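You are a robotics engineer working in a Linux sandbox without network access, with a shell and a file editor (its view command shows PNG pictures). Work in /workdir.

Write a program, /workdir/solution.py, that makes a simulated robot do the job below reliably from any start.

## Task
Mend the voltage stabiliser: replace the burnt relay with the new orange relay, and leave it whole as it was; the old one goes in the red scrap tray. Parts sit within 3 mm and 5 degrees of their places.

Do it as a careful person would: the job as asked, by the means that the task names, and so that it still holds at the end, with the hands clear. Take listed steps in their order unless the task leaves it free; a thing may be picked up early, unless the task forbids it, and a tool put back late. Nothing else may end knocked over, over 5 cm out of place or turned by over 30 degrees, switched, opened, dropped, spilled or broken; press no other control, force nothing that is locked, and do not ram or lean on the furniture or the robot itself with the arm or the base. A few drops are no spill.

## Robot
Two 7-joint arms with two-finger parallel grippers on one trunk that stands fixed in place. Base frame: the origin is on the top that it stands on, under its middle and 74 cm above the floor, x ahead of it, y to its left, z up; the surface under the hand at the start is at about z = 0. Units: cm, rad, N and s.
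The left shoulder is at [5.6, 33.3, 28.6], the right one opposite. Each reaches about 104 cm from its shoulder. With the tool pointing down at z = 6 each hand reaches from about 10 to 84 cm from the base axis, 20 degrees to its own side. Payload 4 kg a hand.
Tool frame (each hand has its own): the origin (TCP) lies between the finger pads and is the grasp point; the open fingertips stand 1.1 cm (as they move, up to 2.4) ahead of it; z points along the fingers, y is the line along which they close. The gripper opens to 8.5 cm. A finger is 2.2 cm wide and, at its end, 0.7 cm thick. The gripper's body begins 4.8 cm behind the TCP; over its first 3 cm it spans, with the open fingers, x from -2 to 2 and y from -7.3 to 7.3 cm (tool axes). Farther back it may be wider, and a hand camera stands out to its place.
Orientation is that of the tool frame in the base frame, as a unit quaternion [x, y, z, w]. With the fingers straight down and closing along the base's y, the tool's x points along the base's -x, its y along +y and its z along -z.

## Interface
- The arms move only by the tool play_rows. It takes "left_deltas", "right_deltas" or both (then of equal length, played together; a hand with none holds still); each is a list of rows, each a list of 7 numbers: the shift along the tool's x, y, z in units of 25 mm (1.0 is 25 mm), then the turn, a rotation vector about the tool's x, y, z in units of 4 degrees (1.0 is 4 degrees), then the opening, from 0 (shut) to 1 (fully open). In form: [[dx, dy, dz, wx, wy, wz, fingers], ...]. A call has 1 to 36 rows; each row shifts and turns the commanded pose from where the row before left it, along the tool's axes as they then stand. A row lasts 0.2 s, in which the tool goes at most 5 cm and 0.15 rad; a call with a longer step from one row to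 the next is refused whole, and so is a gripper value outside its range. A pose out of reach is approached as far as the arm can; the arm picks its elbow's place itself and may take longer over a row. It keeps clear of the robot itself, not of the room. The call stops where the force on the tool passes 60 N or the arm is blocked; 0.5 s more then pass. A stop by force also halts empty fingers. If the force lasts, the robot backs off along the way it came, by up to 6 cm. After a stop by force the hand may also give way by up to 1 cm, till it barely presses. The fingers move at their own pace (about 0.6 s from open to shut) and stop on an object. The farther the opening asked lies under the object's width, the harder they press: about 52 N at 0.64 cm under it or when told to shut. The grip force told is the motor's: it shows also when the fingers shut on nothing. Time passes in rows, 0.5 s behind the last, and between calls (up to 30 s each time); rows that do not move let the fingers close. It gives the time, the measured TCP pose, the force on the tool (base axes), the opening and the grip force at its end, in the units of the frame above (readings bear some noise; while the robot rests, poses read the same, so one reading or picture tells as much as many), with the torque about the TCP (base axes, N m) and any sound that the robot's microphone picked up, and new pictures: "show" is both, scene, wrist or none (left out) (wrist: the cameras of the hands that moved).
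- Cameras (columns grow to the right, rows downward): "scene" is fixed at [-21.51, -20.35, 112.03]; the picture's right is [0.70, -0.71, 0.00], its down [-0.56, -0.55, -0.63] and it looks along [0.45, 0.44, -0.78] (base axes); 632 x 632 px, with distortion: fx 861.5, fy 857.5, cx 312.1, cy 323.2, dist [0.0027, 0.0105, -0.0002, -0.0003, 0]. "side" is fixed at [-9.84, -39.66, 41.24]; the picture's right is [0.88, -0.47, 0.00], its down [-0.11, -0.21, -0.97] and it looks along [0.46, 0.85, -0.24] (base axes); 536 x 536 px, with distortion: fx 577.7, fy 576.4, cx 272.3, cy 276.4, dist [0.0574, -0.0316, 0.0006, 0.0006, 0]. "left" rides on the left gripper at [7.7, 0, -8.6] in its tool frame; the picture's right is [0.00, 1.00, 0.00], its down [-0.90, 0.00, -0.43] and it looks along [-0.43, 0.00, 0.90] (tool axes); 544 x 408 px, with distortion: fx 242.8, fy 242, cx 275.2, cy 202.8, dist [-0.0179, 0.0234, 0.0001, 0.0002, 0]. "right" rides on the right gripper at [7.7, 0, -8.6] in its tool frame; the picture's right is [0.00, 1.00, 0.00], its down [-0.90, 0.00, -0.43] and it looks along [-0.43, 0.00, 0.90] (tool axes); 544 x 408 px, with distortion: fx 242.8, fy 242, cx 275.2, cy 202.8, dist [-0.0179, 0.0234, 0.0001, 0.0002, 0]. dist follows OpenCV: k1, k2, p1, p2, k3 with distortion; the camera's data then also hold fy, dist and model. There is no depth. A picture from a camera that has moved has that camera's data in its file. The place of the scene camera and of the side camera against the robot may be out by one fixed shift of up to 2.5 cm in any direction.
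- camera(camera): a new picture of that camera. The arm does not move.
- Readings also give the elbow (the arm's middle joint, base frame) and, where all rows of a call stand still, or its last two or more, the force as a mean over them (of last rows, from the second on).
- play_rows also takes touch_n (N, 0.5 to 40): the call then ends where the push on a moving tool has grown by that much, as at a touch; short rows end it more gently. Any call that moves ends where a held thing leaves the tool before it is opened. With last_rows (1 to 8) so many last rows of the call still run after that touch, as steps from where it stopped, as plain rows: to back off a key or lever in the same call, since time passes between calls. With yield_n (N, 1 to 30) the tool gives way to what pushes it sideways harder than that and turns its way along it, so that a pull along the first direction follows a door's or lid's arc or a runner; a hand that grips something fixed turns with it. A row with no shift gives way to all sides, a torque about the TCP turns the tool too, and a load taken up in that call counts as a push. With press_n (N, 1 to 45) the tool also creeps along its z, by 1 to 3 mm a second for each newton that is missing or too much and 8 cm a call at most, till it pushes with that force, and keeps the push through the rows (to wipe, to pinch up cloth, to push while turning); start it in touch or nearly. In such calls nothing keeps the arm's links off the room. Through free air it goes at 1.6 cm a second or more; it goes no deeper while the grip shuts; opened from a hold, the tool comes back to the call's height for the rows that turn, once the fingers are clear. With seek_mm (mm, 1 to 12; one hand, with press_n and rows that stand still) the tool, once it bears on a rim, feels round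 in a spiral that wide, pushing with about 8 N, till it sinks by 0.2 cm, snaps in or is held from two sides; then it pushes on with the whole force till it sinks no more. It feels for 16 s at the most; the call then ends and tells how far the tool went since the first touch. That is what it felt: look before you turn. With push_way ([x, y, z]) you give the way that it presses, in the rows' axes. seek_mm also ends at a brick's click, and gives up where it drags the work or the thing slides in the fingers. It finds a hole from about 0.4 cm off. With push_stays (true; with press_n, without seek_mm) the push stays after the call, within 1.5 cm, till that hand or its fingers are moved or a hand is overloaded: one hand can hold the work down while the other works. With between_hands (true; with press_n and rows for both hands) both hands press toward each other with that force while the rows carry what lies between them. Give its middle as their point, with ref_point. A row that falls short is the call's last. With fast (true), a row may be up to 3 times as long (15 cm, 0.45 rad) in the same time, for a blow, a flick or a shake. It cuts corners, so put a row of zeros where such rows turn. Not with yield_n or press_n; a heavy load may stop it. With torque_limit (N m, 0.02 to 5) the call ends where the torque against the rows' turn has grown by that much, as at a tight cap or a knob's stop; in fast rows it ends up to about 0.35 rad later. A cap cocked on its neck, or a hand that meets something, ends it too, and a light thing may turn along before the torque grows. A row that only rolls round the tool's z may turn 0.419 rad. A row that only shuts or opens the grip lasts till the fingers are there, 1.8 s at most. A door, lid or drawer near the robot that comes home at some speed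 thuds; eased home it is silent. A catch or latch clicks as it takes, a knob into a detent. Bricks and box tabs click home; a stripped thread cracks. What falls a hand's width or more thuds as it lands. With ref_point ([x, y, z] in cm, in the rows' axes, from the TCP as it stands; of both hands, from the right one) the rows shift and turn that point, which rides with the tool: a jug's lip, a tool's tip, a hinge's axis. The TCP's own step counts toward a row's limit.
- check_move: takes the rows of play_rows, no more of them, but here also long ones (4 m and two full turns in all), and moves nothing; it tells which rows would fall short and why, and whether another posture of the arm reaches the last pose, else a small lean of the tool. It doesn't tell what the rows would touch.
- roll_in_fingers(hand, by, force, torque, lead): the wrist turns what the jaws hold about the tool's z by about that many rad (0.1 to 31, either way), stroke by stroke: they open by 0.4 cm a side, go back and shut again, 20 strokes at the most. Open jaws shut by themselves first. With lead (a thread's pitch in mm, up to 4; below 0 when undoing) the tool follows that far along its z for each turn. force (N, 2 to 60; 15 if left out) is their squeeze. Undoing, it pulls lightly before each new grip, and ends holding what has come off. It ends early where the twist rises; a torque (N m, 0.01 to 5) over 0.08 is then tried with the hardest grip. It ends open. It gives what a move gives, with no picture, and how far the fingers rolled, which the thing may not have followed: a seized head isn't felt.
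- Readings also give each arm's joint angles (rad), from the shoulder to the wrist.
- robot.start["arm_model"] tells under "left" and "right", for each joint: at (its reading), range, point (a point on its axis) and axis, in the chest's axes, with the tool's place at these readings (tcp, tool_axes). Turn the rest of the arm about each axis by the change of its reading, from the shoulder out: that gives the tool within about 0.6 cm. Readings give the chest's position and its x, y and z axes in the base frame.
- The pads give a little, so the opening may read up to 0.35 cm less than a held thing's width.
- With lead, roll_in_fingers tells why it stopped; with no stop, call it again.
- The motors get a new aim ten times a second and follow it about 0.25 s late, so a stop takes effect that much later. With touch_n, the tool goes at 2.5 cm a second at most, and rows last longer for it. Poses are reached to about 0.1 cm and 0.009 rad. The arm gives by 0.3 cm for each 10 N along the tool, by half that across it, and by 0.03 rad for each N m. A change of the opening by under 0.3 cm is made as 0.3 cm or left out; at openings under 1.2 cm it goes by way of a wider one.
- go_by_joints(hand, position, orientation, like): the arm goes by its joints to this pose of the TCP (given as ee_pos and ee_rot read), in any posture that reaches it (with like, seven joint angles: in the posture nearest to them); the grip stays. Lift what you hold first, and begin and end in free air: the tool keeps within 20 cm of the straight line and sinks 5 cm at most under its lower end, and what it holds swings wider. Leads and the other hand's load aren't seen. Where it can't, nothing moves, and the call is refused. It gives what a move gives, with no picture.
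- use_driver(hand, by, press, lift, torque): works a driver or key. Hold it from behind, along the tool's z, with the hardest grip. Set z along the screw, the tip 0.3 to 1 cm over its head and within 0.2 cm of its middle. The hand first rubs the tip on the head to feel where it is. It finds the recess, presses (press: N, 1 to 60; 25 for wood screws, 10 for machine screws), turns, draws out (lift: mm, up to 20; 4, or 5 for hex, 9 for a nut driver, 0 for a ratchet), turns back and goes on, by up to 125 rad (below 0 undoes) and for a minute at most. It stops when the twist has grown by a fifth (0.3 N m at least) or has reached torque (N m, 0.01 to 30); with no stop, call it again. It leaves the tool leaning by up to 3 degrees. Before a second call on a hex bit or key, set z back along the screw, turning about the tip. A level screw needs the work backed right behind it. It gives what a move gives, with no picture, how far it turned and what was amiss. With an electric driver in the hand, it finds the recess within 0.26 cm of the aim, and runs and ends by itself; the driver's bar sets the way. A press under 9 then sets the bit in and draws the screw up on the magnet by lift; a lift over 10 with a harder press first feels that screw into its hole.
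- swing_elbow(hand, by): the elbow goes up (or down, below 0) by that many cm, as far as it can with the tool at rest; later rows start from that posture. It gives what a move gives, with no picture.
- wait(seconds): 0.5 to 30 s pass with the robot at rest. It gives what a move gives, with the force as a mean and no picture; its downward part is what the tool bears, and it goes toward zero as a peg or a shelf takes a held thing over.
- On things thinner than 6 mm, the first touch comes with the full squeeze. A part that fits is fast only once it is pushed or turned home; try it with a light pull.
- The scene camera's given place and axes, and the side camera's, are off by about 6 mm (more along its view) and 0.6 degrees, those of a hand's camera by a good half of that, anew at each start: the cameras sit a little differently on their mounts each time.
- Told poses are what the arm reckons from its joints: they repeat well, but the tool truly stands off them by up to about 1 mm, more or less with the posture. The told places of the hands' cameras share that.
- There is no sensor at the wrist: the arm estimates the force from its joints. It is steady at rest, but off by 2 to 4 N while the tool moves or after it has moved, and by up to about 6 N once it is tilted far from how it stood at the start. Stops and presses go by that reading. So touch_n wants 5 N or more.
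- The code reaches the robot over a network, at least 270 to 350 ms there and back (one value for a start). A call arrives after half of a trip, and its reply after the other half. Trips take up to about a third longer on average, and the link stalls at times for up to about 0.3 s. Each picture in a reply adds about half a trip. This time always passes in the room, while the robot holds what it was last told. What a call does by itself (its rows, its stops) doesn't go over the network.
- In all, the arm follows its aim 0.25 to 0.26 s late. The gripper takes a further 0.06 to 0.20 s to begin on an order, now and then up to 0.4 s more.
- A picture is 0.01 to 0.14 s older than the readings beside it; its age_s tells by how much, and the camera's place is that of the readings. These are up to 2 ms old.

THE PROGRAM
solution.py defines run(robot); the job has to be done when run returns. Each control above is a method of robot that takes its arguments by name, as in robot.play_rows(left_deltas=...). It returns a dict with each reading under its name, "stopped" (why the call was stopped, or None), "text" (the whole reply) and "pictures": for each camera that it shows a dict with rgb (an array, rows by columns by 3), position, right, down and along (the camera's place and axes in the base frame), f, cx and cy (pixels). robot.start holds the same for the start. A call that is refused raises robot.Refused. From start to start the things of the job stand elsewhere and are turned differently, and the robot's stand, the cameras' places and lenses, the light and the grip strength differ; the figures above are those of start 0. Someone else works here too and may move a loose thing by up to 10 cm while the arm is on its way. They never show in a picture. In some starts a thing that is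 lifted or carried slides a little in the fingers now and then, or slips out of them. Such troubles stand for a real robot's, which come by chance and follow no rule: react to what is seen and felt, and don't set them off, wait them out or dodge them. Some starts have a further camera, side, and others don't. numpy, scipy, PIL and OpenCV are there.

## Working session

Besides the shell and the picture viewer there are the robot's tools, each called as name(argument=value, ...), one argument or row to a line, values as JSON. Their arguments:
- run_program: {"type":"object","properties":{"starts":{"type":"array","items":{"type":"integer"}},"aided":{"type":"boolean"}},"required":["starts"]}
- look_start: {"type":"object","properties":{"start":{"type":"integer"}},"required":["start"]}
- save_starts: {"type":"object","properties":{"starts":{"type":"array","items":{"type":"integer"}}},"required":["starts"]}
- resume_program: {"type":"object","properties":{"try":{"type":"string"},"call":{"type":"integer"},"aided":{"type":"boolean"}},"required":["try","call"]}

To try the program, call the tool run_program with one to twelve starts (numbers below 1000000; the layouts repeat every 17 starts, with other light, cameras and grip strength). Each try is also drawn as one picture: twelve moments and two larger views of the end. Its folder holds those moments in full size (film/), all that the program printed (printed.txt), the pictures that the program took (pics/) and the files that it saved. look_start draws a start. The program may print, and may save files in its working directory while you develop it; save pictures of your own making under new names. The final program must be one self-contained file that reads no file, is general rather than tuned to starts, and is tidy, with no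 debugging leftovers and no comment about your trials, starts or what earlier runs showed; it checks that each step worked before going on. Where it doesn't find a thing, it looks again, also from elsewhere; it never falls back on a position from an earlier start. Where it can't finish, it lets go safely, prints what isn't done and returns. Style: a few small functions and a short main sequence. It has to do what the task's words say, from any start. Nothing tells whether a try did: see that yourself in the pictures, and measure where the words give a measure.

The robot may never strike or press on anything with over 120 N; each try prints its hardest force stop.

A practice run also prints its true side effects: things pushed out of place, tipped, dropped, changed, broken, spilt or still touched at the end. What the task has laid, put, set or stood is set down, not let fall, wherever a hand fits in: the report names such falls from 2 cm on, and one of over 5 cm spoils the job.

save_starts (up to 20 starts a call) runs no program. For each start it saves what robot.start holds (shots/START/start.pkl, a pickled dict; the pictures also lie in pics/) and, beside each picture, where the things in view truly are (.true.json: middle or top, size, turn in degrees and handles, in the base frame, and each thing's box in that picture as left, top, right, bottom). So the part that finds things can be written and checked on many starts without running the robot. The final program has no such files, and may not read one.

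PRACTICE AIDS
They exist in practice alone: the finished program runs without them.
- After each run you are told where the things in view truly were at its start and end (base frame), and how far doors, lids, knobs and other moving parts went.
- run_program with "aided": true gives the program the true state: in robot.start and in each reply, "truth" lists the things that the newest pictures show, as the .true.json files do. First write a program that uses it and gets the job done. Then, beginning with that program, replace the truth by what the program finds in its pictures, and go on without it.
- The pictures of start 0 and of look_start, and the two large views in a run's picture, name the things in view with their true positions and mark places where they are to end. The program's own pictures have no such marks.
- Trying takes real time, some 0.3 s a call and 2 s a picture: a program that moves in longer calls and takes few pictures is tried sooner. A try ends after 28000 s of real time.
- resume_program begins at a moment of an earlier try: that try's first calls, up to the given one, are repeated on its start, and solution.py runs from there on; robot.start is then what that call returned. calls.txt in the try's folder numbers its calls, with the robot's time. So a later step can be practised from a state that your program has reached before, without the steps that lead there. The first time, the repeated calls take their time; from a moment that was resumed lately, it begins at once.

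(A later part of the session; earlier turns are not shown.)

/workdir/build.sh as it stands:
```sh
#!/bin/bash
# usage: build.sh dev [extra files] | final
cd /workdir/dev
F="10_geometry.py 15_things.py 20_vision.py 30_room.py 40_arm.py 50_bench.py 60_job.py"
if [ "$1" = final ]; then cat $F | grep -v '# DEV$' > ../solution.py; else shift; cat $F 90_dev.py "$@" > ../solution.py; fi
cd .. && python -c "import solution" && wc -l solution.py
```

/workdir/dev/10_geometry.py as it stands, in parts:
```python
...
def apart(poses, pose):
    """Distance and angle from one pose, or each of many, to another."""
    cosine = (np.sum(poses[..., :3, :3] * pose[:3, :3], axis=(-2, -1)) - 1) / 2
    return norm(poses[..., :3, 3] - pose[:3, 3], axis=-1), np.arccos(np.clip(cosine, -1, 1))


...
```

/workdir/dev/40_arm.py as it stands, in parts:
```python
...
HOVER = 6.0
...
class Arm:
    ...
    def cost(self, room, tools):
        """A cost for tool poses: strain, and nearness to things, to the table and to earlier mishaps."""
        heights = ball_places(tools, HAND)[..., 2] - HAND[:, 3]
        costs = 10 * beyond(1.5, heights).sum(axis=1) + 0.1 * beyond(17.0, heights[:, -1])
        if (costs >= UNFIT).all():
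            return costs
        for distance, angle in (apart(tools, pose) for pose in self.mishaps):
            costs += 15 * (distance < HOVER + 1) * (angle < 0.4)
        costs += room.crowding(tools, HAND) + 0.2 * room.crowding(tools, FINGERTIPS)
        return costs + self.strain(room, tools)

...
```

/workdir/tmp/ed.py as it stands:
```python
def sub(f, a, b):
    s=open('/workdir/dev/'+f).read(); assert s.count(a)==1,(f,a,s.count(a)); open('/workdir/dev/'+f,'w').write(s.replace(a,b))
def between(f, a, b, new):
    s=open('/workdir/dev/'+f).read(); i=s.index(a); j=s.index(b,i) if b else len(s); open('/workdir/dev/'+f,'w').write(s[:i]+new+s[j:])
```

```bash
cd /workdir && cat dev/x_res.py dev/90_dev.py; ls runs | tail -15; cat runs/056*207*/printed.txt; wc -l runs/056*207*/calls.txt
```

```text
import pickle
_run1 = run
def run(robot):
    if 'arm_model' not in robot.start: robot.start['arm_model'] = pickle.load(open('/workdir/shots/5/start.pkl', 'rb'))['arm_model']
    _run1(robot)


# DEV harness: logging only
import json, sys, time, builtins
np.set_printoptions(precision=2, suppress=True, linewidth=200)
def log(*a):
    with open('log.txt', 'a') as f: builtins.print(*a, file=f)
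def print(*a):
    log('!!', *a); builtins.print(*a)
KNOWN = {}
TRUE = {'stabiliser': 'voltage stabiliser', 'scrap tray': 'red scrap tray', 'new relay': 'orange relay', 'burnt relay': 'burnt relay', 'cover': 'clear cover'}
def note_truth(r):
    T = r.get('truth') or []
    for x in sorted(T, key=lambda x: x['name'] != 'voltage stabiliser'):
        n = x['name']
        if 'centre' not in x or len(x.get('size', [])) < 3 or n not in TRUE.values(): continue
        if n == 'orange relay':
            s = KNOWN.get('voltage stabiliser')
            if 8.9 < x['centre'][2] < 9.3 and (s is None or 4 < norm(np.subtract(x['centre'], s['centre'])[:2]) < 6): continue
        KNOWN[n] = {k: x.get(k) for k in ('centre', 'yaw', 'tilt')}
def report(tag, thing, score, pose):
    x = KNOWN.get(TRUE[thing.name]); e = ''
    if x and pose is not None:
        c = apply(pose, (0, 0, {'cover': -2.7, 'stabiliser': 3.9, 'scrap tray': 1.5}.get(thing.name, -0.43)))
        e = f"err {c - x['centre']} yaw {np.degrees(wrap(heading(pose[:, 0]) - np.radians(x['yaw']))):.1f} tilt {np.degrees(np.arccos(np.clip(pose[2, 2], -1, 1))):.0f}/{x['tilt']}"
    log(f'{tag} #{SHOT[0] - 1}', thing.name, round(score, 2), None if pose is None else pose[:3, 3], e)
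SHOT = [0]
def _look(self, known):
    r = self.robot.camera(camera=self.side); note_truth(r); SHOT[0] += 1
    f = sys._getframe(1); tags = []
    while f and len(tags) < 3:
        if f.f_code.co_name[0] != '<': tags.append(f.f_code.co_name)
        f = f.f_back
    with open('meta.txt', 'a') as o: builtins.print(json.dumps(dict(tag=' '.join(tags), side=self.side, tool=self.pose().tolist(), opening=self.read('opening'), mount=self.mount_error.tolist(), known=KNOWN, loose={t.name: p.tolist() for t, p in BENCH[0].loose.items()}, held=self.part and (self.pose() @ self.in_hand).tolist())), file=o)
    if self.part and KNOWN: report('   held', self.part, 0, self.pose() @ self.in_hand)
    return View(self, r['pictures'][self.side], known)
Arm.look = _look
BENCH = [None]
_attempt = attempt
def attempt(bench, step, thing):
    BENCH[0] = bench
    log('==', step.__name__, thing.name, 't', bench.arm.reply.get('time'), 'cpu', round(time.process_time()))
    return _attempt(bench, step, thing)
_run0 = run
def run(robot):
    play = robot.play_rows
    def play_rows(**k):
        r = play(**k); arm = BENCH[0].arm; old = arm.reply; arm.reply = r
        with open('joints.txt', 'a') as o: builtins.print(r['time'], SHOT[0], arm.polar(arm.pose()), np.array(arm.read('joint angles')), r.get('heard') or '', r['stopped'] or '', file=o)
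        arm.reply = old
        return r
    robot.play_rows = play_rows
    _run0(robot)
055_start82
055_start83
055_start84
056_start1001
056_start132
056_start20011
056_start204
056_start205
056_start206
056_start207
056_start208
056_start30017
056_start400009
056_start500010
056_start777777
Trouble: the new relay has left the fingers.
Trouble: the new relay is not where it was.
Trouble: the new relay has left the fingers.
Trouble: the new relay did not go between the fingers.
Trouble: the new relay did not go between the fingers.
Trouble: the new relay did not go between the fingers.
Trouble: the new relay did not go between the fingers.
Trouble: the new relay did not go between the fingers.
Trouble: the new relay did not go between the fingers.
Trouble: the new relay did not go between the fingers.
Trouble: the new relay did not go between the fingers.
Trouble: the new relay did not go between the fingers.
Trouble: the new relay did not go between the fingers.
Trouble: the new relay did not go between the fingers.
Trouble: the new relay did not go between the fingers.
Trouble: the new relay did not go between the fingers.
Trouble: the new relay did not go between the fingers.
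Trouble: the new relay did not go between the fingers.
Trouble: the new relay did not go between the fingers.
Trouble: the cover has left the fingers.
Trouble: the cover was not found.
The stabiliser is mended.
676 runs/056_start207/calls.txt
```

```bash
cd /workdir && PYTHONPATH=tmp python - <<'E'
from ed import *
sub('40_arm.py', '''        for distance, angle in (apart(tools, pose) for pose in self.mishaps):
            costs += 15 * (distance < HOVER + 1) * (angle < 0.4)
''', '''        for mishap in self.mishaps:
            distance, angle = apart(tools, mishap)
            same_pinch = (distance < 3.5) & (np.abs(tools[:, :3, 1] @ mishap[:3, 1]) > 0.9)
            costs += 15 * (distance < HOVER + 1) * (angle < 0.4) + 20 * same_pinch
''')
E
grep -n "same_pinch" dev/40_arm.py; ls runs/056_start207 runs/056_start207/pics | head -30; cut -c1-130 runs/056_start207/calls.txt | sed -n 60,260p | awk '{printf "%s | ", $0} NR%3==0{print ""}' | cut -c1-260
```

```text
139:            same_pinch = (distance < 3.5) & (np.abs(tools[:, :3, 1] @ mishap[:3, 1]) > 0.9)
140:            costs += 15 * (distance < HOVER + 1) * (angle < 0.4) + 20 * same_pinch
runs/056_start207:
calls.txt
film
film.png
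pics
printed.txt
solution.py

runs/056_start207/pics:
000_left.json
000_left.png
000_right.json
000_right.png
000_scene.json
000_scene.png
000_side.json
000_side.png
006_left.json
006_left.png
009_left.json
009_left.png
011_left.json
011_left.png
014_left.json
014_left.png
016_left.json
016_left.png
021_left.json
021_left.png
025_left.json
60 201.8 s play_rows | 61 202.2 s camera | 62 217.4 s check_move | 
63 222.4 s play_rows | 64 223.1 s camera | 65 224.5 s play_rows | 
66 226.2 s play_rows | 67 227.3 s play_rows | 68 228.0 s check_move | 
69 231.5 s play_rows | 70 231.8 s camera | 71 232.7 s check_move | 
72 237.9 s play_rows | 73 238.2 s camera | 74 239.1 s check_move | 
75 244.3 s play_rows | 76 244.6 s camera | 77 247.2 s check_move | 
78 250.6 s play_rows | 79 251.0 s camera | 80 252.0 s check_move | 
81 258.7 s play_rows | 82 259.1 s camera | 83 273.1 s check_move | 
84 279.9 s play_rows | 85 280.2 s camera | 86 282.1 s play_rows | 
87 285.4 s play_rows | 88 285.8 s camera | 89 287.5 s play_rows | 
90 290.1 s play_rows | 91 291.5 s play_rows | 92 292.3 s check_move | 
93 295.0 s play_rows | 94 296.3 s play_rows | 95 298.0 s play_rows | 
96 299.6 s play_rows | 97 300.4 s check_move | 98 307.2 s play_rows | 
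99 307.6 s camera | 100 308.4 s check_move | 101 313.4 s play_rows | 
102 313.9 s camera | 103 314.8 s check_move | 104 319.9 s play_rows | 
105 320.2 s camera | 106 322.7 s check_move | 107 326.3 s play_rows | 
108 326.7 s camera | 109 327.6 s check_move | 110 334.3 s play_rows | 
111 334.8 s camera | 112 352.1 s check_move | 113 358.9 s play_rows | 
114 359.4 s camera | 115 361.2 s play_rows | 116 364.5 s play_rows | 
117 365.8 s play_rows | 118 367.7 s play_rows | 119 369.2 s play_rows | 
120 369.9 s check_move | 121 376.8 s play_rows | 122 377.2 s camera | 
123 378.1 s check_move | 124 383.2 s play_rows | 125 383.5 s camera | 
126 384.4 s check_move | 127 389.5 s play_rows | 128 389.9 s camera | 
129 393.3 s check_move | 130 396.8 s play_rows | 131 397.1 s camera | 
132 398.1 s check_move | 133 404.8 s play_rows | 134 405.2 s camera | 
135 424.6 s check_move | 136 428.2 s play_rows | 137 430.7 s swing_elbow | 
138 431.1 s camera | 139 433.1 s play_rows | 140 436.5 s play_rows | 
141 437.8 s play_rows | 142 439.6 s play_rows | 143 440.8 s play_rows | 
144 441.6 s check_move | 145 445.1 s play_rows | 146 445.4 s camera | 
147 446.5 s check_move | 148 451.7 s play_rows | 149 452.0 s camera | 
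150 452.9 s check_move | 151 458.0 s play_rows | 152 458.4 s camera | 
153 462.1 s check_move | 154 465.6 s play_rows | 155 467.6 s swing_elbow | 
156 467.9 s camera | 157 468.9 s check_move | 158 475.6 s play_rows | 
159 475.9 s camera | 160 498.1 s check_move | 161 504.9 s play_rows | 
162 505.3 s camera | 163 507.0 s play_rows | 164 510.5 s play_rows | 
165 511.7 s play_rows | 166 513.6 s play_rows | 167 515.1 s play_rows | 
168 515.9 s check_move | 169 522.5 s play_rows | 170 523.0 s camera | 
171 523.9 s check_move | 172 529.0 s play_rows | 173 529.5 s camera | 
174 530.4 s check_move | 175 535.5 s play_rows | 176 535.9 s camera | 
177 539.3 s check_move | 178 542.9 s play_rows | 179 543.3 s camera | 
180 544.2 s check_move | 181 550.9 s play_rows | 182 551.3 s camera | 
183 574.0 s check_move | 184 577.7 s play_rows | 185 578.2 s camera | 
186 580.1 s play_rows | 187 583.4 s play_rows | 188 584.6 s play_rows | 
189 586.3 s play_rows | 190 587.8 s play_rows | 191 588.5 s check_move | 
192 592.0 s play_rows | 193 592.4 s camera | 194 593.4 s check_move | 
195 598.5 s play_rows | 196 598.9 s camera | 197 599.8 s check_move | 
198 605.0 s play_rows | 199 605.3 s camera | 200 608.5 s check_move | 
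201 612.0 s play_rows | 202 612.4 s camera | 203 613.4 s check_move | 
204 620.1 s play_rows | 205 620.5 s camera | 206 639.3 s check_move | 
207 646.2 s play_rows | 208 646.6 s camera | 209 648.4 s play_rows | 
210 651.8 s play_rows | 211 653.1 s play_rows | 212 654.7 s play_rows | 
213 656.2 s play_rows | 214 656.8 s check_move | 215 663.5 s play_rows | 
216 663.9 s camera | 217 664.8 s check_move | 218 669.9 s play_rows | 
219 670.3 s camera | 220 671.2 s check_move | 221 676.5 s play_rows | 
222 676.9 s camera | 223 679.3 s check_move | 224 682.8 s play_rows | 
225 683.1 s camera | 226 684.0 s check_move | 227 690.6 s play_rows | 
228 691.0 s camera | 229 705.4 s check_move | 230 709.0 s play_rows | 
231 711.8 s swing_elbow | 232 712.1 s camera | 233 714.0 s play_rows | 
234 717.4 s play_rows | 235 718.8 s play_rows | 236 720.6 s play_rows | 
237 722.1 s play_rows | 238 722.8 s check_move | 239 726.2 s play_rows | 
240 726.6 s camera | 241 727.6 s check_move | 242 732.7 s play_rows | 
243 733.1 s camera | 244 734.0 s check_move | 245 739.1 s play_rows | 
246 739.5 s camera | 247 742.7 s check_move | 248 746.2 s play_rows | 
249 746.6 s camera | 250 747.6 s check_move | 251 754.3 s play_rows | 
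252 754.6 s camera | 253 775.4 s check_move | 254 782.3 s play_rows | 
255 784.9 s swing_elbow | 256 785.4 s camera | 257 787.3 s play_rows | 
258 790.7 s play_rows | 259 792.1 s play_rows | 260 794.0 s play_rows | 
```

```bash
cd /workdir && ./build.sh dev x_res.py
```

```text
1186 solution.py
```

resume_program(
  try="056_start207",
  call=98,
)

```text
start 207: the program ran to its end; ended at 1047 s after 262 calls; force stops 0; side effects: none; picture: runs/057_start207/film.png
truly, at the start (base frame, cm): voltage stabiliser middle [19.4, 18.8, 3.9], turned -93.0 degrees; orange relay middle [19.7, 23.7, 9.1], turned 87.0 degrees; orange relay middle [19.2, 13.8, 9.1], turned 87.0 degrees; orange relay middle [26.3, -5.4, 1.2], turned 51.0 degrees; clear cover middle [19.4, 18.8, 10.8], turned -93.0 degrees; burnt relay middle [19.4, 18.8, 9.1], turned 87.0 degrees; red scrap tray top [23.3, 40.0, 0.4], turned 90.0 degrees; orange pack cover middle [41.3, -15.5, 6.6], turned -90.0 degrees; leaflet middle [51.2, 19.9, 13.3], turned -77.0 degrees; relay block middle [21.8, 4.0, 0.8], turned -90.0 degrees; cell holder middle [31.3, -15.5, 0.9], turned -90.0 degrees; yellow banana plug middle [35.7, 58.2, 0.6], turned 90.0 degrees; yellow banana plug middle [35.7, 63.4, 0.6], turned 90.0 degrees; cell holder middle [21.8, -15.5, 0.9], turned -90.0 degrees; red scrap tray middle [23.3, 40.0, 1.5], turned -90.0 degrees; yellow banana lead middle [23.4, 60.8, 0.3]
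truly, at the end (base frame, cm): voltage stabiliser middle [19.4, 18.8, 3.9], turned -93.0 degrees; orange relay middle [19.7, 23.7, 9.1], turned 87.0 degrees; orange relay middle [19.2, 13.8, 9.1], turned 87.0 degrees; orange relay middle [19.4, 18.8, 9.1], turned 87.0 degrees; clear cover middle [19.4, 18.8, 10.8], turned -93.0 degrees; burnt relay middle [23.5, 39.9, 2.6], turned 180.0 degrees; red scrap tray top [23.3, 40.0, 0.4], turned 90.0 degrees; relay block middle [21.8, 4.0, 0.8], turned -90.0 degrees; teal cell middle [26.6, -45.8, 3.8], turned -60.0 degrees; teal cell middle [26.6, -50.0, 3.8], turned 80.0 degrees; teal cell middle [22.0, -45.8, 3.8], turned 160.0 degrees; red scrap tray middle [23.3, 40.0, 1.5], turned -90.0 degrees; teal cell middle [22.0, -50.0, 3.8], turned 90.0 degrees; teal cell middle [26.6, -54.2, 3.8], turned 10.0 degrees; fuse block middle [34.8, -38.7, 0.7], turned -90.0 degrees; green contact board middle [36.0, -50.0, 2.1], turned -90.0 degrees
Trouble: the new relay did not go between the fingers.
Trouble: the new relay did not go between the fingers.
Trouble: the new relay did not go between the fingers.
Trouble: the cover has left the fingers.
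The stabiliser is mended.
```

```bash
cd /workdir && ./build.sh final && cp solution.py old/final_058.py && grep -nE "DEV|log\(|report\(|open\(|truth|pickle" solution.py; diff old/final_056.py solution.py; python -m pyflakes solution.py 2>/dev/null | head
```

```text
1112 solution.py
256:        tone = np.log(rgb / white)
563,564c563,566
<         for distance, angle in (apart(tools, pose) for pose in self.mishaps):
<             costs += 15 * (distance < HOVER + 1) * (angle < 0.4)
---
>         for mishap in self.mishaps:
>             distance, angle = apart(tools, mishap)
>             same_pinch = (distance < 3.5) & (np.abs(tools[:, :3, 1] @ mishap[:3, 1]) > 0.9)
>             costs += 15 * (distance < HOVER + 1) * (angle < 0.4) + 20 * same_pinch
```

View /workdir/runs/057_start207/film.png

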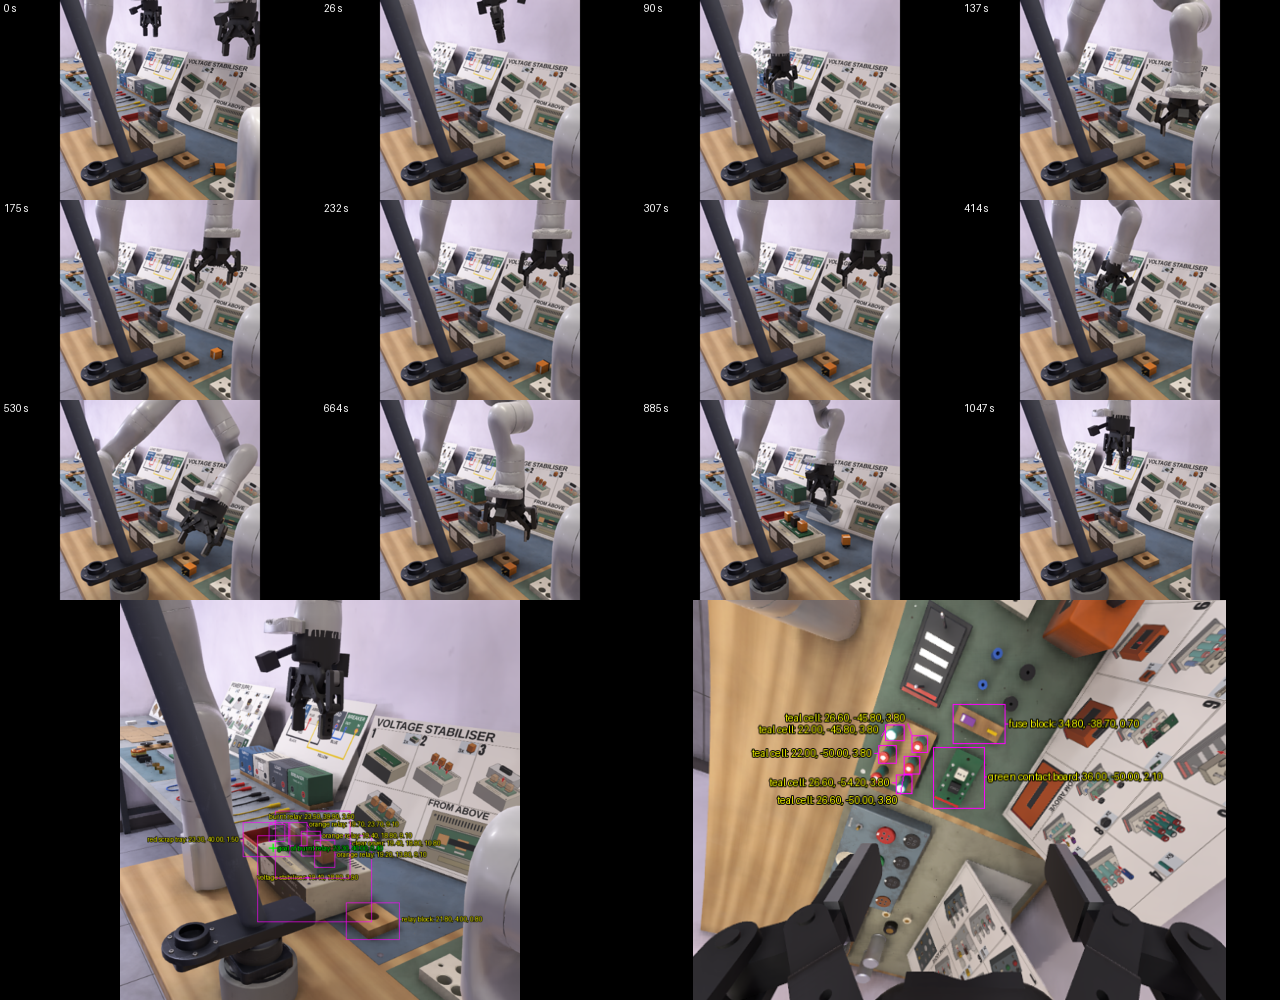

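run_program(
  starts=[301,302,303,304,305,306,307,308,309,310,311,312],
)

```text
start 301: the program ran to its end; ended at 456 s after 152 calls; force stops 0; side effects: none; picture: runs/058_start301/film.png
truly, at the start (base frame, cm): voltage stabiliser middle [32.6, 36.0, 3.9], turned -65.0 degrees; orange relay middle [30.4, 40.6, 9.1], turned 115.0 degrees; orange relay middle [34.7, 31.5, 9.1], turned 115.0 degrees; orange relay middle [18.7, 26.1, 1.2], turned 119.0 degrees; clear cover middle [32.6, 36.0, 10.8], turned -65.0 degrees; burnt relay middle [32.6, 36.0, 9.1], turned 115.0 degrees; red scrap tray top [28.3, 55.0, 0.4], turned 90.0 degrees; orange pack cover middle [46.3, -0.5, 6.6], turned -90.0 degrees; cell holder middle [36.3, -0.5, 0.9], turned -90.0 degrees; cell holder middle [26.8, -0.5, 0.9], turned -90.0 degrees; relay block middle [26.8, 19.0, 0.8], turned -90.0 degrees; blue spacer middle [37.3, -12.5, 1.5], turned 90.0 degrees; black thumb nut middle [43.3, -12.5, 0.8], turned 90.0 degrees; leaflet middle [55.0, 30.2, 13.3], turned -93.0 degrees; blue spacer middle [37.3, -17.5, 1.5], turned 90.0 degrees; black thumb nut middle [43.3, -18.0, 0.8], turned 90.0 degrees
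truly, at the end (base frame, cm): voltage stabiliser middle [32.6, 36.0, 3.9], turned -65.0 degrees; orange relay middle [30.4, 40.6, 9.1], turned 115.0 degrees; orange relay middle [34.7, 31.5, 9.1], turned 115.0 degrees; orange relay middle [32.6, 36.0, 9.1], turned 115.0 degrees; clear cover middle [32.6, 36.0, 10.8], turned -65.0 degrees; burnt relay middle [28.3, 55.1, 2.6], turned 120.0 degrees; red scrap tray top [28.3, 55.0, 0.4], turned 90.0 degrees; leaflet middle [55.0, 30.2, 13.3], turned -93.0 degrees; teal cell middle [31.6, -39.2, 3.8], turned 10.0 degrees; relay block middle [26.8, 19.0, 0.8], turned -90.0 degrees; teal cell middle [31.6, -35.0, 3.8], turned 80.0 degrees; red scrap tray middle [28.3, 55.0, 1.5], turned -90.0 degrees; teal cell middle [27.0, -35.0, 3.8], turned 90.0 degrees; teal cell middle [31.6, -30.8, 3.8], turned -60.0 degrees; teal cell middle [27.0, -30.8, 3.8], turned 160.0 degrees; cell block middle [29.3, -35.0, 1.2], turned -90.0 degrees
The stabiliser is mended.

start 302: the program ran to its end; ended at 440 s after 159 calls; force stops 0; side effects: none; picture: runs/058_start302/film.png
truly, at the start (base frame, cm): voltage stabiliser middle [28.6, 27.0, 3.9], turned -72.0 degrees; orange relay middle [27.0, 31.8, 9.1], turned 108.0 degrees; orange relay middle [30.1, 22.3, 9.1], turned 108.0 degrees; orange relay middle [0.9, 21.4, 1.2], turned 159.0 degrees; clear cover middle [28.6, 27.0, 10.8], turned -72.0 degrees; burnt relay middle [28.6, 27.0, 9.1], turned 108.0 degrees; red scrap tray top [23.3, 45.0, 0.4], turned 90.0 degrees; leaflet middle [53.2, 25.1, 13.3], turned -93.0 degrees; orange pack cover middle [41.3, -10.5, 6.6], turned -90.0 degrees; red scrap tray middle [23.3, 45.0, 1.5], turned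 -90.0 degrees; cell holder middle [31.3, -10.5, 0.9], turned -90.0 degrees; relay block middle [21.8, 9.0, 0.8], turned -90.0 degrees
truly, at the end (base frame, cm): voltage stabiliser middle [28.6, 27.0, 3.9], turned -72.0 degrees; orange relay middle [27.0, 31.8, 9.1], turned 108.0 degrees; orange relay middle [30.1, 22.3, 9.1], turned 108.0 degrees; orange relay middle [28.6, 27.0, 9.1], turned 108.0 degrees; clear cover middle [28.6, 27.0, 10.8], turned -72.0 degrees; burnt relay middle [23.1, 44.8, 2.6], turned 150.0 degrees; red scrap tray top [23.3, 45.0, 0.4], turned 90.0 degrees; leaflet middle [53.2, 25.1, 13.3], turned -93.0 degrees; teal cell middle [26.6, -40.8, 3.8], turned -60.0 degrees; red scrap tray middle [23.3, 45.0, 1.5], turned -90.0 degrees; teal cell middle [26.6, -45.0, 3.8], turned 80.0 degrees; relay block middle [21.8, 9.0, 0.8], turned -90.0 degrees; teal cell middle [26.6, -49.2, 3.8], turned 10.0 degrees; teal cell middle [22.0, -40.8, 3.8], turned 160.0 degrees; teal cell middle [22.0, -45.0, 3.8], turned 90.0 degrees; green contact board middle [36.0, -45.0, 2.1], turned -90.0 degrees
The stabiliser is mended.

start 303: the program ran to its end; ended at 425 s after 155 calls; force stops 0; side effects: none; picture: runs/058_start303/film.png
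truly, at the start (base frame, cm): voltage stabiliser middle [18.6, 20.0, 3.9], turned -92.0 degrees; orange relay middle [18.8, 25.0, 9.1], turned 88.0 degrees; orange relay middle [18.5, 15.0, 9.1], turned 88.0 degrees; orange relay middle [12.5, -1.9, 1.2], turned -81.0 degrees; clear cover middle [18.6, 20.0, 10.8], turned -92.0 degrees; burnt relay middle [18.6, 20.0, 9.1], turned 88.0 degrees; red scrap tray top [37.9, 31.0, 0.4], turned 4.0 degrees; orange pack cover middle [46.3, -15.5, 6.6], turned -90.0 degrees; relay block middle [26.8, 4.0, 0.8], turned -90.0 degrees; cell holder middle [36.3, -15.5, 0.9], turned -90.0 degrees; cell holder middle [26.8, -15.5, 0.9], turned -90.0 degrees; leaflet middle [59.3, 23.3, 13.3], turned -100.0 degrees; yellow banana plug middle [40.7, 58.2, 0.6], turned 90.0 degrees; blue spacer middle [37.3, -27.5, 1.5], turned 90.0 degrees; red scrap tray middle [37.9, 31.0, 1.5], turned -176.0 degrees; black thumb nut middle [43.3, -27.5, 0.8], turned 90.0 degrees
truly, at the end (base frame, cm): voltage stabiliser middle [18.6, 19.9, 3.9], turned -92.0 degrees; orange relay middle [18.8, 24.9, 9.1], turned 88.0 degrees; orange relay middle [18.5, 14.9, 9.1], turned 88.0 degrees; orange relay middle [18.6, 19.9, 9.1], turned 88.0 degrees; clear cover middle [18.6, 19.9, 10.8], turned -92.0 degrees; burnt relay middle [37.8, 30.9, 2.6], turned 154.0 degrees; red scrap tray top [37.9, 31.0, 0.4], turned 4.0 degrees; relay block middle [26.8, 4.0, 0.8], turned -90.0 degrees; teal cell middle [31.6, -45.8, 3.8], turned -60.0 degrees; teal cell middle [27.0, -45.8, 3.8], turned 160.0 degrees; teal cell middle [31.6, -50.0, 3.8], turned 80.0 degrees; teal cell middle [27.0, -50.0, 3.8], turned 90.0 degrees; teal cell middle [31.6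, -54.2, 3.8], turned 10.0 degrees; red scrap tray middle [37.9, 31.0, 1.5], turned -176.0 degrees; blue spacer middle [37.3, -32.5, 1.5], turned 90.0 degrees; cell block middle [29.3, -50.0, 1.2], turned -90.0 degrees
The stabiliser is mended.

start 304: the program ran to its end; ended at 417 s after 152 calls; force stops 0; side effects: none; picture: runs/058_start304/film.png
truly, at the start (base frame, cm): voltage stabiliser middle [22.5, 19.8, 3.9], turned -83.0 degrees; orange relay middle [21.9, 24.7, 9.1], turned 97.0 degrees; orange relay middle [23.1, 14.8, 9.1], turned 97.0 degrees; orange relay middle [10.8, 12.1, 1.2], turned -31.0 degrees; clear cover middle [22.5, 19.8, 10.8], turned -83.0 degrees; burnt relay middle [22.5, 19.8, 9.1], turned 97.0 degrees; red scrap tray top [28.3, 40.0, 0.4], turned 90.0 degrees; leaflet middle [54.5, 14.0, 13.3], turned -93.0 degrees; red scrap tray middle [28.3, 40.0, 1.5], turned -90.0 degrees; relay block middle [26.8, 4.0, 0.8], turned -90.0 degrees; orange pack cover middle [46.3, -15.5, 6.6], turned -90.0 degrees; yellow banana plug middle [40.7, 58.2, 0.6], turned 90.0 degrees; yellow banana lead middle [28.4, 60.8, 0.3]; cell holder middle [36.3, -15.5, 0.9], turned -90.0 degrees; yellow banana plug middle [40.7, 63.4, 0.6], turned 90.0 degrees; cell holder middle [26.8, -15.5, 0.9], turned -90.0 degrees
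truly, at the end (base frame, cm): voltage stabiliser middle [22.5, 19.8, 3.9], turned -83.0 degrees; orange relay middle [21.9, 24.7, 9.1], turned 97.0 degrees; orange relay middle [23.1, 14.8, 9.1], turned 97.0 degrees; orange relay middle [22.5, 19.8, 9.1], turned 97.0 degrees; clear cover middle [22.5, 19.8, 10.8], turned -83.0 degrees; burnt relay middle [28.5, 40.2, 2.6], turned 120.0 degrees; relay block middle [26.8, 4.0, 0.8], turned -90.0 degrees; teal cell middle [31.6, -45.8, 3.8], turned -60.0 degrees; teal cell middle [27.0, -45.8, 3.8], turned 160.0 degrees; teal cell middle [31.6, -50.0, 3.8], turned 80.0 degrees; teal cell middle [27.0, -50.0, 3.8], turned 90.0 degrees; red scrap tray middle [28.3, 40.0, 1.5], turned -90.0 degrees; teal cell middle [31.6, -54.2, 3.8], turned 10.0 degrees; blue spacer middle [37.3, -32.5, 1.5], turned 90.0 degrees; fuse block middle [39.8, -38.7, 0.7], turned -90.0 degrees; cell block middle [29.3, -50.0, 1.2], turned -90.0 degrees
The stabiliser is mended.

start 305: the program ran to its end; ended at 769 s after 249 calls; force stops 0; side effects: none; picture: runs/058_start305/film.png
truly, at the start (base frame, cm): voltage stabiliser middle [28.6, 28.2, 3.9], turned -85.0 degrees; orange relay middle [28.1, 33.2, 9.1], turned 95.0 degrees; orange relay middle [29.0, 23.2, 9.1], turned 95.0 degrees; orange relay middle [40.3, 19.5, 1.2], turned -108.0 degrees; clear cover middle [28.6, 28.2, 10.8], turned -85.0 degrees; burnt relay middle [28.6, 28.2, 9.1], turned 95.0 degrees; red scrap tray top [28.3, 45.0, 0.4], turned 90.0 degrees; orange pack cover middle [46.3, -10.5, 6.6], turned -90.0 degrees; leaflet middle [54.9, 24.1, 13.3], turned -89.0 degrees; red scrap tray middle [28.3, 45.0, 1.5], turned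 -90.0 degrees; yellow banana plug middle [40.7, 63.2, 0.6], turned 90.0 degrees; cell holder middle [36.3, -10.5, 0.9], turned -90.0 degrees; yellow banana plug middle [40.7, 68.4, 0.6], turned 90.0 degrees; yellow banana lead middle [28.5, 65.8, 0.3]; relay block middle [26.8, 9.0, 0.8], turned -90.0 degrees; cell holder middle [26.8, -10.5, 0.9], turned -90.0 degrees
truly, at the end (base frame, cm): voltage stabiliser middle [28.6, 28.2, 3.9], turned -85.0 degrees; orange relay middle [28.1, 33.2, 9.1], turned 95.0 degrees; orange relay middle [29.0, 23.2, 9.1], turned 95.0 degrees; orange relay middle [28.6, 28.2, 9.1], turned 95.0 degrees; clear cover middle [28.6, 28.2, 10.8], turned -85.0 degrees; burnt relay middle [28.4, 45.1, 2.6], turned 120.0 degrees; red scrap tray top [28.3, 45.0, 0.4], turned 90.0 degrees; red scrap tray middle [28.3, 45.0, 1.5], turned -90.0 degrees; leaflet middle [54.9, 24.1, 13.3], turned -89.0 degrees; teal cell middle [31.6, -40.8, 3.8], turned -60.0 degrees; teal cell middle [31.6, -45.0, 3.8], turned 80.0 degrees; teal cell middle [27.0, -40.8, 3.8], turned 160.0 degrees; teal cell middle [27.0, -45.0, 3.8], turned 90.0 degrees; relay block middle [26.8, 9.0, 0.8], turned -90.0 degrees; teal cell middle [31.6, -49.2, 3.8], turned 10.0 degrees; cell block middle [29.3, -45.0, 1.2], turned -90.0 degrees
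Trouble: the new relay is not where it was.
Trouble: the new relay is not where it was.
The stabiliser is mended.

start 306: the program ran to its end; ended at 617 s after 213 calls; force stops 0; side effects: none; picture: runs/058_start306/film.png
truly, at the start (base frame, cm): voltage stabiliser middle [24.1, 20.8, 3.9], turned -88.0 degrees; orange relay middle [23.9, 25.8, 9.1], turned 92.0 degrees; orange relay middle [24.3, 15.8, 9.1], turned 92.0 degrees; orange relay middle [39.0, 14.0, 1.2], turned -97.0 degrees; clear cover middle [24.1, 20.8, 10.8], turned -88.0 degrees; burnt relay middle [24.1, 20.8, 9.1], turned 92.0 degrees; red scrap tray top [28.3, 40.0, 0.4], turned 90.0 degrees; yellow banana plug middle [40.7, 58.2, 0.6], turned 90.0 degrees; yellow banana plug middle [40.7, 63.4, 0.6], turned 90.0 degrees; leaflet middle [56.5, 19.3, 13.3], turned -98.0 degrees; red scrap tray middle [28.3, 40.0, 1.5], turned -90.0 degrees; orange pack cover middle [46.3, -15.5, 6.6], turned -90.0 degrees; relay block middle [26.8, 4.0, 0.8], turned -90.0 degrees; yellow banana lead middle [28.4, 60.8, 0.3]; black banana plug middle [40.7, 70.2, 0.6], turned 90.0 degrees; cell holder middle [36.3, -15.5, 0.9], turned -90.0 degrees
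truly, at the end (base frame, cm): voltage stabiliser middle [24.1, 20.8, 3.9], turned -88.0 degrees; orange relay middle [23.9, 25.8, 9.1], turned 92.0 degrees; orange relay middle [24.3, 15.8, 9.1], turned 92.0 degrees; orange relay middle [24.1, 20.8, 9.1], turned 93.0 degrees; clear cover middle [24.1, 20.8, 10.8], turned -88.0 degrees; burnt relay middle [28.2, 39.8, 2.6], turned 150.0 degrees; red scrap tray top [28.3, 40.0, 0.4], turned 90.0 degrees; relay block middle [26.8, 4.0, 0.8], turned -90.0 degrees; teal cell middle [31.6, -45.8, 3.8], turned -60.0 degrees; teal cell middle [27.0, -45.8, 3.8], turned 160.0 degrees; red scrap tray middle [28.3, 40.0, 1.5], turned -90.0 degrees; teal cell middle [31.6, -50.0, 3.8], turned 80.0 degrees; teal cell middle [27.0, -50.0, 3.8], turned 90.0 degrees; teal cell middle [31.6, -54.2, 3.8], turned 10.0 degrees; blue spacer middle [37.3, -32.5, 1.5], turned 90.0 degrees; cell block middle [29.3, -50.0, 1.2], turned -90.0 degrees
Trouble: the new relay is not where it was.
The stabiliser is mended.

start 307: the program ran to its end; ended at 536 s after 177 calls; force stops 0; side effects: none; picture: runs/058_start307/film.png
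truly, at the start (base frame, cm): voltage stabiliser middle [36.0, 22.4, 3.9], turned -84.0 degrees; orange relay middle [35.5, 27.3, 9.1], turned 96.0 degrees; orange relay middle [36.6, 17.4, 9.1], turned 96.0 degrees; orange relay middle [22.7, 26.2, 1.2], turned 53.0 degrees; clear cover middle [36.0, 22.4, 10.8], turned -84.0 degrees; burnt relay middle [36.0, 22.4, 9.1], turned 96.0 degrees; red scrap tray top [28.3, 40.0, 0.4], turned 90.0 degrees; leaflet middle [55.2, 16.5, 13.3], turned -88.0 degrees; relay block middle [26.8, 4.0, 0.8], turned -90.0 degrees; orange pack cover middle [46.3, -15.5, 6.6], turned -90.0 degrees; cell holder middle [36.3, -15.5, 0.9], turned -90.0 degrees; cell holder middle [26.8, -15.5, 0.9], turned -90.0 degrees; yellow banana plug middle [40.7, 58.2, 0.6], turned 90.0 degrees; red scrap tray middle [28.3, 40.0, 1.5], turned -90.0 degrees; yellow banana plug middle [40.7, 63.4, 0.6], turned 90.0 degrees; blue spacer middle [37.3, -27.5, 1.5], turned 90.0 degrees
truly, at the end (base frame, cm): voltage stabiliser middle [36.0, 22.4, 3.9], turned -84.0 degrees; orange relay middle [35.5, 27.3, 9.1], turned 96.0 degrees; orange relay middle [36.6, 17.4, 9.1], turned 96.0 degrees; orange relay middle [36.0, 22.4, 9.1], turned 96.0 degrees; clear cover middle [36.0, 22.4, 10.8], turned -84.0 degrees; burnt relay middle [28.2, 39.9, 2.6], turned 60.0 degrees; red scrap tray top [28.3, 40.0, 0.4], turned 90.0 degrees; leaflet middle [55.2, 16.5, 13.3], turned -88.0 degrees; teal cell middle [31.6, -45.8, 3.8], turned -60.0 degrees; teal cell middle [27.0, -45.8, 3.8], turned 160.0 degrees; red scrap tray middle [28.3, 40.0, 1.5], turned -90.0 degrees; teal cell middle [31.6, -50.0, 3.8], turned 80.0 degrees; relay block middle [26.8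, 4.0, 0.8], turned -90.0 degrees; teal cell middle [27.0, -50.0, 3.8], turned 90.0 degrees; teal cell middle [31.6, -54.2, 3.8], turned 10.0 degrees; blue spacer middle [37.3, -32.5, 1.5], turned 90.0 degrees
Trouble: the new relay is not where it was.
The stabiliser is mended.

start 308: the program ran to its end; ended at 956 s after 314 calls; force stops 0; side effects: none; picture: runs/058_start308/film.png
truly, at the start (base frame, cm): voltage stabiliser middle [21.8, 20.2, 3.9], turned -96.0 degrees; orange relay middle [22.3, 25.2, 9.1], turned 84.0 degrees; orange relay middle [21.2, 15.3, 9.1], turned 84.0 degrees; orange relay middle [39.3, 32.8, 1.2], turned -31.0 degrees; clear cover middle [21.8, 20.2, 10.8], turned -96.0 degrees; burnt relay middle [21.8, 20.2, 9.1], turned 84.0 degrees; red scrap tray top [28.3, 40.0, 0.4], turned 90.0 degrees; orange pack cover middle [46.3, -15.5, 6.6], turned -90.0 degrees; relay block middle [26.8, 4.0, 0.8], turned -90.0 degrees; cell holder middle [36.3, -15.5, 0.9], turned -90.0 degrees; cell holder middle [26.8, -15.5, 0.9], turned -90.0 degrees; leaflet middle [58.4, 20.2, 13.3], turned -98.0 degrees; yellow banana plug middle [40.7, 58.2, 0.6], turned 90.0 degrees; blue spacer middle [37.3, -27.5, 1.5], turned 90.0 degrees; red scrap tray middle [28.3, 40.0, 1.5], turned -90.0 degrees; black thumb nut middle [43.3, -27.5, 0.8], turned 90.0 degrees
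truly, at the end (base frame, cm): voltage stabiliser middle [21.8, 20.2, 3.9], turned -96.0 degrees; orange relay middle [22.3, 25.2, 9.1], turned 84.0 degrees; orange relay middle [21.2, 15.3, 9.1], turned 84.0 degrees; orange relay middle [21.8, 20.2, 9.1], turned 84.0 degrees; clear cover middle [21.8, 20.2, 10.8], turned -97.0 degrees; burnt relay middle [28.4, 39.8, 2.6], turned 150.0 degrees; red scrap tray top [28.3, 40.0, 0.4], turned 90.0 degrees; relay block middle [26.8, 4.0, 0.8], turned -90.0 degrees; teal cell middle [31.6, -45.8, 3.8], turned -60.0 degrees; teal cell middle [27.0, -45.8, 3.8], turned 160.0 degrees; teal cell middle [31.6, -50.0, 3.8], turned 80.0 degrees; teal cell middle [27.0, -50.0, 3.8], turned 90.0 degrees; red scrap tray middle [28.3, 40.0, 1.5], turned -90.0 degrees; teal cell middle [31.6, -54.2, 3.8], turned 10.0 degrees; blue spacer middle [37.3, -32.5, 1.5], turned 90.0 degrees; cell block middle [29.3, -50.0, 1.2], turned -90.0 degrees
Trouble: the new relay has left the fingers.
Trouble: the new relay has left the fingers.
Trouble: the new relay has moved.
Trouble: the new relay was not found.
Trouble: the new relay was not found.
The stabiliser is mended.

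start 309: the program ran to its end; ended at 460 s after 162 calls; force stops 0; side effects: none; picture: runs/058_start309/film.png
truly, at the start (base frame, cm): voltage stabiliser middle [19.4, 18.7, 3.9], turned -93.0 degrees; orange relay middle [19.7, 23.7, 9.1], turned 87.0 degrees; orange relay middle [19.2, 13.8, 9.1], turned 87.0 degrees; orange relay middle [26.3, -5.4, 1.2], turned 51.0 degrees; clear cover middle [19.4, 18.7, 10.8], turned -93.0 degrees; burnt relay middle [19.4, 18.7, 9.1], turned 87.0 degrees; red scrap tray top [23.3, 40.0, 0.4], turned 90.0 degrees; orange pack cover middle [41.3, -15.5, 6.6], turned -90.0 degrees; leaflet middle [51.3, 19.9, 13.3], turned -77.0 degrees; yellow banana plug middle [35.7, 58.2, 0.6], turned 90.0 degrees; red scrap tray middle [23.3, 40.0, 1.5], turned -90.0 degrees; yellow banana plug middle [35.7, 63.4, 0.6], turned 90.0 degrees; yellow banana lead middle [23.5, 60.8, 0.3]; black banana plug middle [35.7, 70.2, 0.6], turned 90.0 degrees; cell holder middle [31.3, -15.5, 0.9], turned -90.0 degrees; relay block middle [21.8, 4.0, 0.8], turned -90.0 degrees
truly, at the end (base frame, cm): voltage stabiliser middle [19.4, 18.7, 3.9], turned -93.0 degrees; orange relay middle [19.7, 23.7, 9.1], turned 87.0 degrees; orange relay middle [19.2, 13.8, 9.1], turned 87.0 degrees; orange relay middle [19.4, 18.7, 9.1], turned 87.0 degrees; clear cover middle [19.4, 18.7, 10.8], turned -93.0 degrees; burnt relay middle [23.1, 39.8, 2.6], turned 180.0 degrees; red scrap tray top [23.3, 40.0, 0.4], turned 90.0 degrees; relay block middle [21.8, 4.0, 0.8], turned -90.0 degrees; teal cell middle [26.6, -45.8, 3.8], turned -60.0 degrees; teal cell middle [26.6, -50.0, 3.8], turned 80.0 degrees; teal cell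 middle [22.0, -45.8, 3.8], turned 160.0 degrees; red scrap tray middle [23.3, 40.0, 1.5], turned -90.0 degrees; teal cell middle [22.0, -50.0, 3.8], turned 90.0 degrees; teal cell middle [26.6, -54.2, 3.8], turned 10.0 degrees; fuse block middle [34.8, -38.7, 0.7], turned -90.0 degrees; green contact board middle [36.0, -50.0, 2.1], turned -90.0 degrees
The stabiliser is mended.

start 310: the program ran to its end; ended at 454 s after 159 calls; force stops 0; side effects: none; picture: runs/058_start310/film.png
truly, at the start (base frame, cm): voltage stabiliser middle [19.0, 20.6, 3.9], turned -94.0 degrees; orange relay middle [19.3, 25.6, 9.1], turned 86.0 degrees; orange relay middle [18.6, 15.7, 9.1], turned 86.0 degrees; orange relay middle [30.9, 13.6, 1.2], turned -143.0 degrees; clear cover middle [19.0, 20.6, 10.8], turned -94.0 degrees; burnt relay middle [19.0, 20.6, 9.1], turned 86.0 degrees; red scrap tray top [35.5, 25.5, 0.4], turned 59.0 degrees; orange pack cover middle [46.3, -15.5, 6.6], turned -90.0 degrees; relay block middle [26.8, 4.0, 0.8], turned -90.0 degrees; cell holder middle [36.3, -15.5, 0.9], turned -90.0 degrees; yellow banana plug middle [40.7, 58.2, 0.6], turned 90.0 degrees; cell holder middle [26.8, -15.5, 0.9], turned -90.0 degrees; yellow banana plug middle [40.7, 63.4, 0.6], turned 90.0 degrees; leaflet middle [59.4, 23.2, 13.3], turned -80.0 degrees; yellow banana lead middle [28.4, 60.8, 0.3]; red scrap tray middle [35.5, 25.5, 1.5], turned -121.0 degrees
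truly, at the end (base frame, cm): voltage stabiliser middle [19.0, 20.6, 3.9], turned -94.0 degrees; orange relay middle [19.3, 25.6, 9.1], turned 86.0 degrees; orange relay middle [18.6, 15.7, 9.1], turned 86.0 degrees; orange relay middle [19.0, 20.6, 9.1], turned 86.0 degrees; clear cover middle [19.0, 20.6, 10.8], turned -94.0 degrees; burnt relay middle [35.7, 25.5, 2.6], turned 89.0 degrees; red scrap tray top [35.5, 25.5, 0.4], turned 59.0 degrees; red scrap tray middle [35.5, 25.5, 1.5], turned -121.0 degrees; relay block middle [26.8, 4.0, 0.8], turned -90.0 degrees; teal cell middle [31.6, -45.8, 3.8], turned -60.0 degrees; teal cell middle [27.0, -45.8, 3.8], turned 160.0 degrees; teal cell middle [31.6, -50.0, 3.8], turned 80.0 degrees; teal cell middle [27.0, -50.0, 3.8], turned 90.0 degrees; teal cell middle [31.6, -54.2, 3.8], turned 10.0 degrees; blue spacer middle [37.3, -32.5, 1.5], turned 90.0 degrees; cell block middle [29.3, -50.0, 1.2], turned -90.0 degrees
The stabiliser is mended.

start 311: the program ran to its end; ended at 436 s after 154 calls; force stops 0; side effects: none; picture: runs/058_start311/film.png
truly, at the start (base frame, cm): voltage stabiliser middle [20.5, 31.1, 3.9], turned -86.0 degrees; orange relay middle [20.2, 36.1, 9.1], turned 94.0 degrees; orange relay middle [20.9, 26.1, 9.1], turned 94.0 degrees; orange relay middle [16.2, 6.8, 1.2], turned -61.0 degrees; clear cover middle [20.5, 31.1, 10.8], turned -86.0 degrees; burnt relay middle [20.5, 31.1, 9.1], turned 94.0 degrees; red scrap tray top [28.3, 50.0, 0.4], turned 90.0 degrees; orange pack cover middle [46.3, -5.5, 6.6], turned -90.0 degrees; leaflet middle [54.5, 28.0, 13.3], turned -102.0 degrees; cell holder middle [36.3, -5.5, 0.9], turned -90.0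 degrees; relay block middle [26.8, 14.0, 0.8], turned -90.0 degrees; red scrap tray middle [28.3, 50.0, 1.5], turned -90.0 degrees; cell holder middle [26.8, -5.5, 0.9], turned -90.0 degrees; yellow banana plug middle [40.7, 68.2, 0.6], turned 90.0 degrees; blue spacer middle [37.3, -17.5, 1.5], turned 90.0 degrees; yellow banana plug middle [40.7, 73.4, 0.6], turned 90.0 degrees
truly, at the end (base frame, cm): voltage stabiliser middle [20.5, 31.1, 3.9], turned -86.0 degrees; orange relay middle [20.2, 36.1, 9.1], turned 94.0 degrees; orange relay middle [20.9, 26.1, 9.1], turned 94.0 degrees; orange relay middle [20.5, 31.1, 9.1], turned 94.0 degrees; clear cover middle [20.5, 31.1, 10.8], turned -85.0 degrees; burnt relay middle [28.1, 50.1, 2.6], turned 149.0 degrees; red scrap tray top [28.3, 50.0, 0.4], turned 90.0 degrees; relay block middle [26.8, 14.0, 0.8], turned -90.0 degrees; teal cell middle [31.6, -40.0, 3.8], turned 80.0 degrees; teal cell middle [31.6, -44.2, 3.8], turned 10.0 degrees; teal cell middle [31.6, -35.8, 3.8], turned -60.0 degrees; teal cell middle [27.0, -40.0, 3.8], turned 90.0 degrees; teal cell middle [27.0, -35.8, 3.8], turned 160.0 degrees; red scrap tray middle [28.3, 50.0, 1.5], turned -90.0 degrees; cell block middle [29.3, -40.0, 1.2], turned -90.0 degrees; green contact board middle [41.0, -40.0, 2.1], turned -90.0 degrees
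The stabiliser is mended.

start 312: the program ran to its end; ended at 2097 s after 764 calls; force stops 0; side effects: none; picture: runs/058_start312/film.png
truly, at the start (base frame, cm): voltage stabiliser middle [20.0, 14.4, 3.9], turned -92.0 degrees; orange relay middle [20.1, 19.4, 9.1], turned 88.0 degrees; orange relay middle [19.8, 9.4, 9.1], turned 88.0 degrees; orange relay middle [33.2, 1.0, 1.2], turned -55.0 degrees; clear cover middle [20.0, 14.4, 10.8], turned -92.0 degrees; burnt relay middle [20.0, 14.4, 9.1], turned 88.0 degrees; red scrap tray top [23.3, 35.0, 0.4], turned 90.0 degrees; leaflet middle [49.4, 11.2, 13.3], turned -96.0 degrees; yellow banana plug middle [35.7, 53.2, 0.6], turned 90.0 degrees; yellow banana plug middle [35.7, 58.4, 0.6], turned 90.0 degrees; relay block middle [21.8, -1.0, 0.8], turned -90.0 degrees; black banana plug middle [35.7, 65.2, 0.6], turned 90.0 degrees; yellow banana lead middle [23.4, 55.8, 0.3]; orange pack cover middle [41.3, -20.5, 6.6], turned -90.0 degrees; red scrap tray middle [23.3, 35.0, 1.5], turned -90.0 degrees; black banana plug middle [35.7, 70.4, 0.6], turned 90.0 degrees
truly, at the end (base frame, cm): voltage stabiliser middle [19.9, 14.4, 3.9], turned -92.0 degrees; orange relay middle [20.1, 19.4, 9.1], turned 88.0 degrees; orange relay middle [19.8, 9.4, 9.1], turned 88.0 degrees; orange relay middle [19.9, 14.4, 9.1], turned 88.0 degrees; clear cover middle [28.9, 33.9, 4.8], turned -89.0 degrees; burnt relay middle [23.5, 34.7, 2.6], turned -149.0 degrees; red scrap tray top [23.2, 35.2, 0.4], turned 91.0 degrees; leaflet middle [49.5, 11.1, 13.3], turned -97.0 degrees; relay block middle [21.8, -1.0, 0.8], turned -90.0 degrees; red scrap tray middle [23.2, 35.2, 1.5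], turned -89.0 degrees; teal cell middle [26.6, -50.8, 3.8], turned -60.0 degrees; blue spacer middle [32.3, -37.5, 1.5], turned 90.0 degrees; teal cell middle [22.0, -50.8, 3.8], turned 160.0 degrees; teal cell middle [26.6, -55.0, 3.8], turned 80.0 degrees; fuse block middle [34.8, -43.7, 0.7], turned -90.0 degrees; black thumb nut middle [38.3, -38.0, 0.8], turned 90.0 degrees
Trouble: the new relay has left the fingers.
Trouble: the cover has left the fingers.
Trouble: the cover was not found.
Trouble: the cover was not found.
Trouble: the cover was not found.
Trouble: the cover was not found.
Trouble: the cover was not found.
Trouble: the cover was not found.
Trouble: the cover was not found.
Trouble: the cover was not found.
Trouble: the cover was not found.
Trouble: the cover was not found.
Trouble: the cover was not found.
Trouble: the cover was not found.
Trouble: the cover was not found.
Trouble: the cover was not found.
Trouble: the cover was not found.
Trouble: the cover was not found.
Trouble: the cover was not found.
Trouble: the cover was not found.
Trouble: the cover was not found.
Not done: put the cover back.
```

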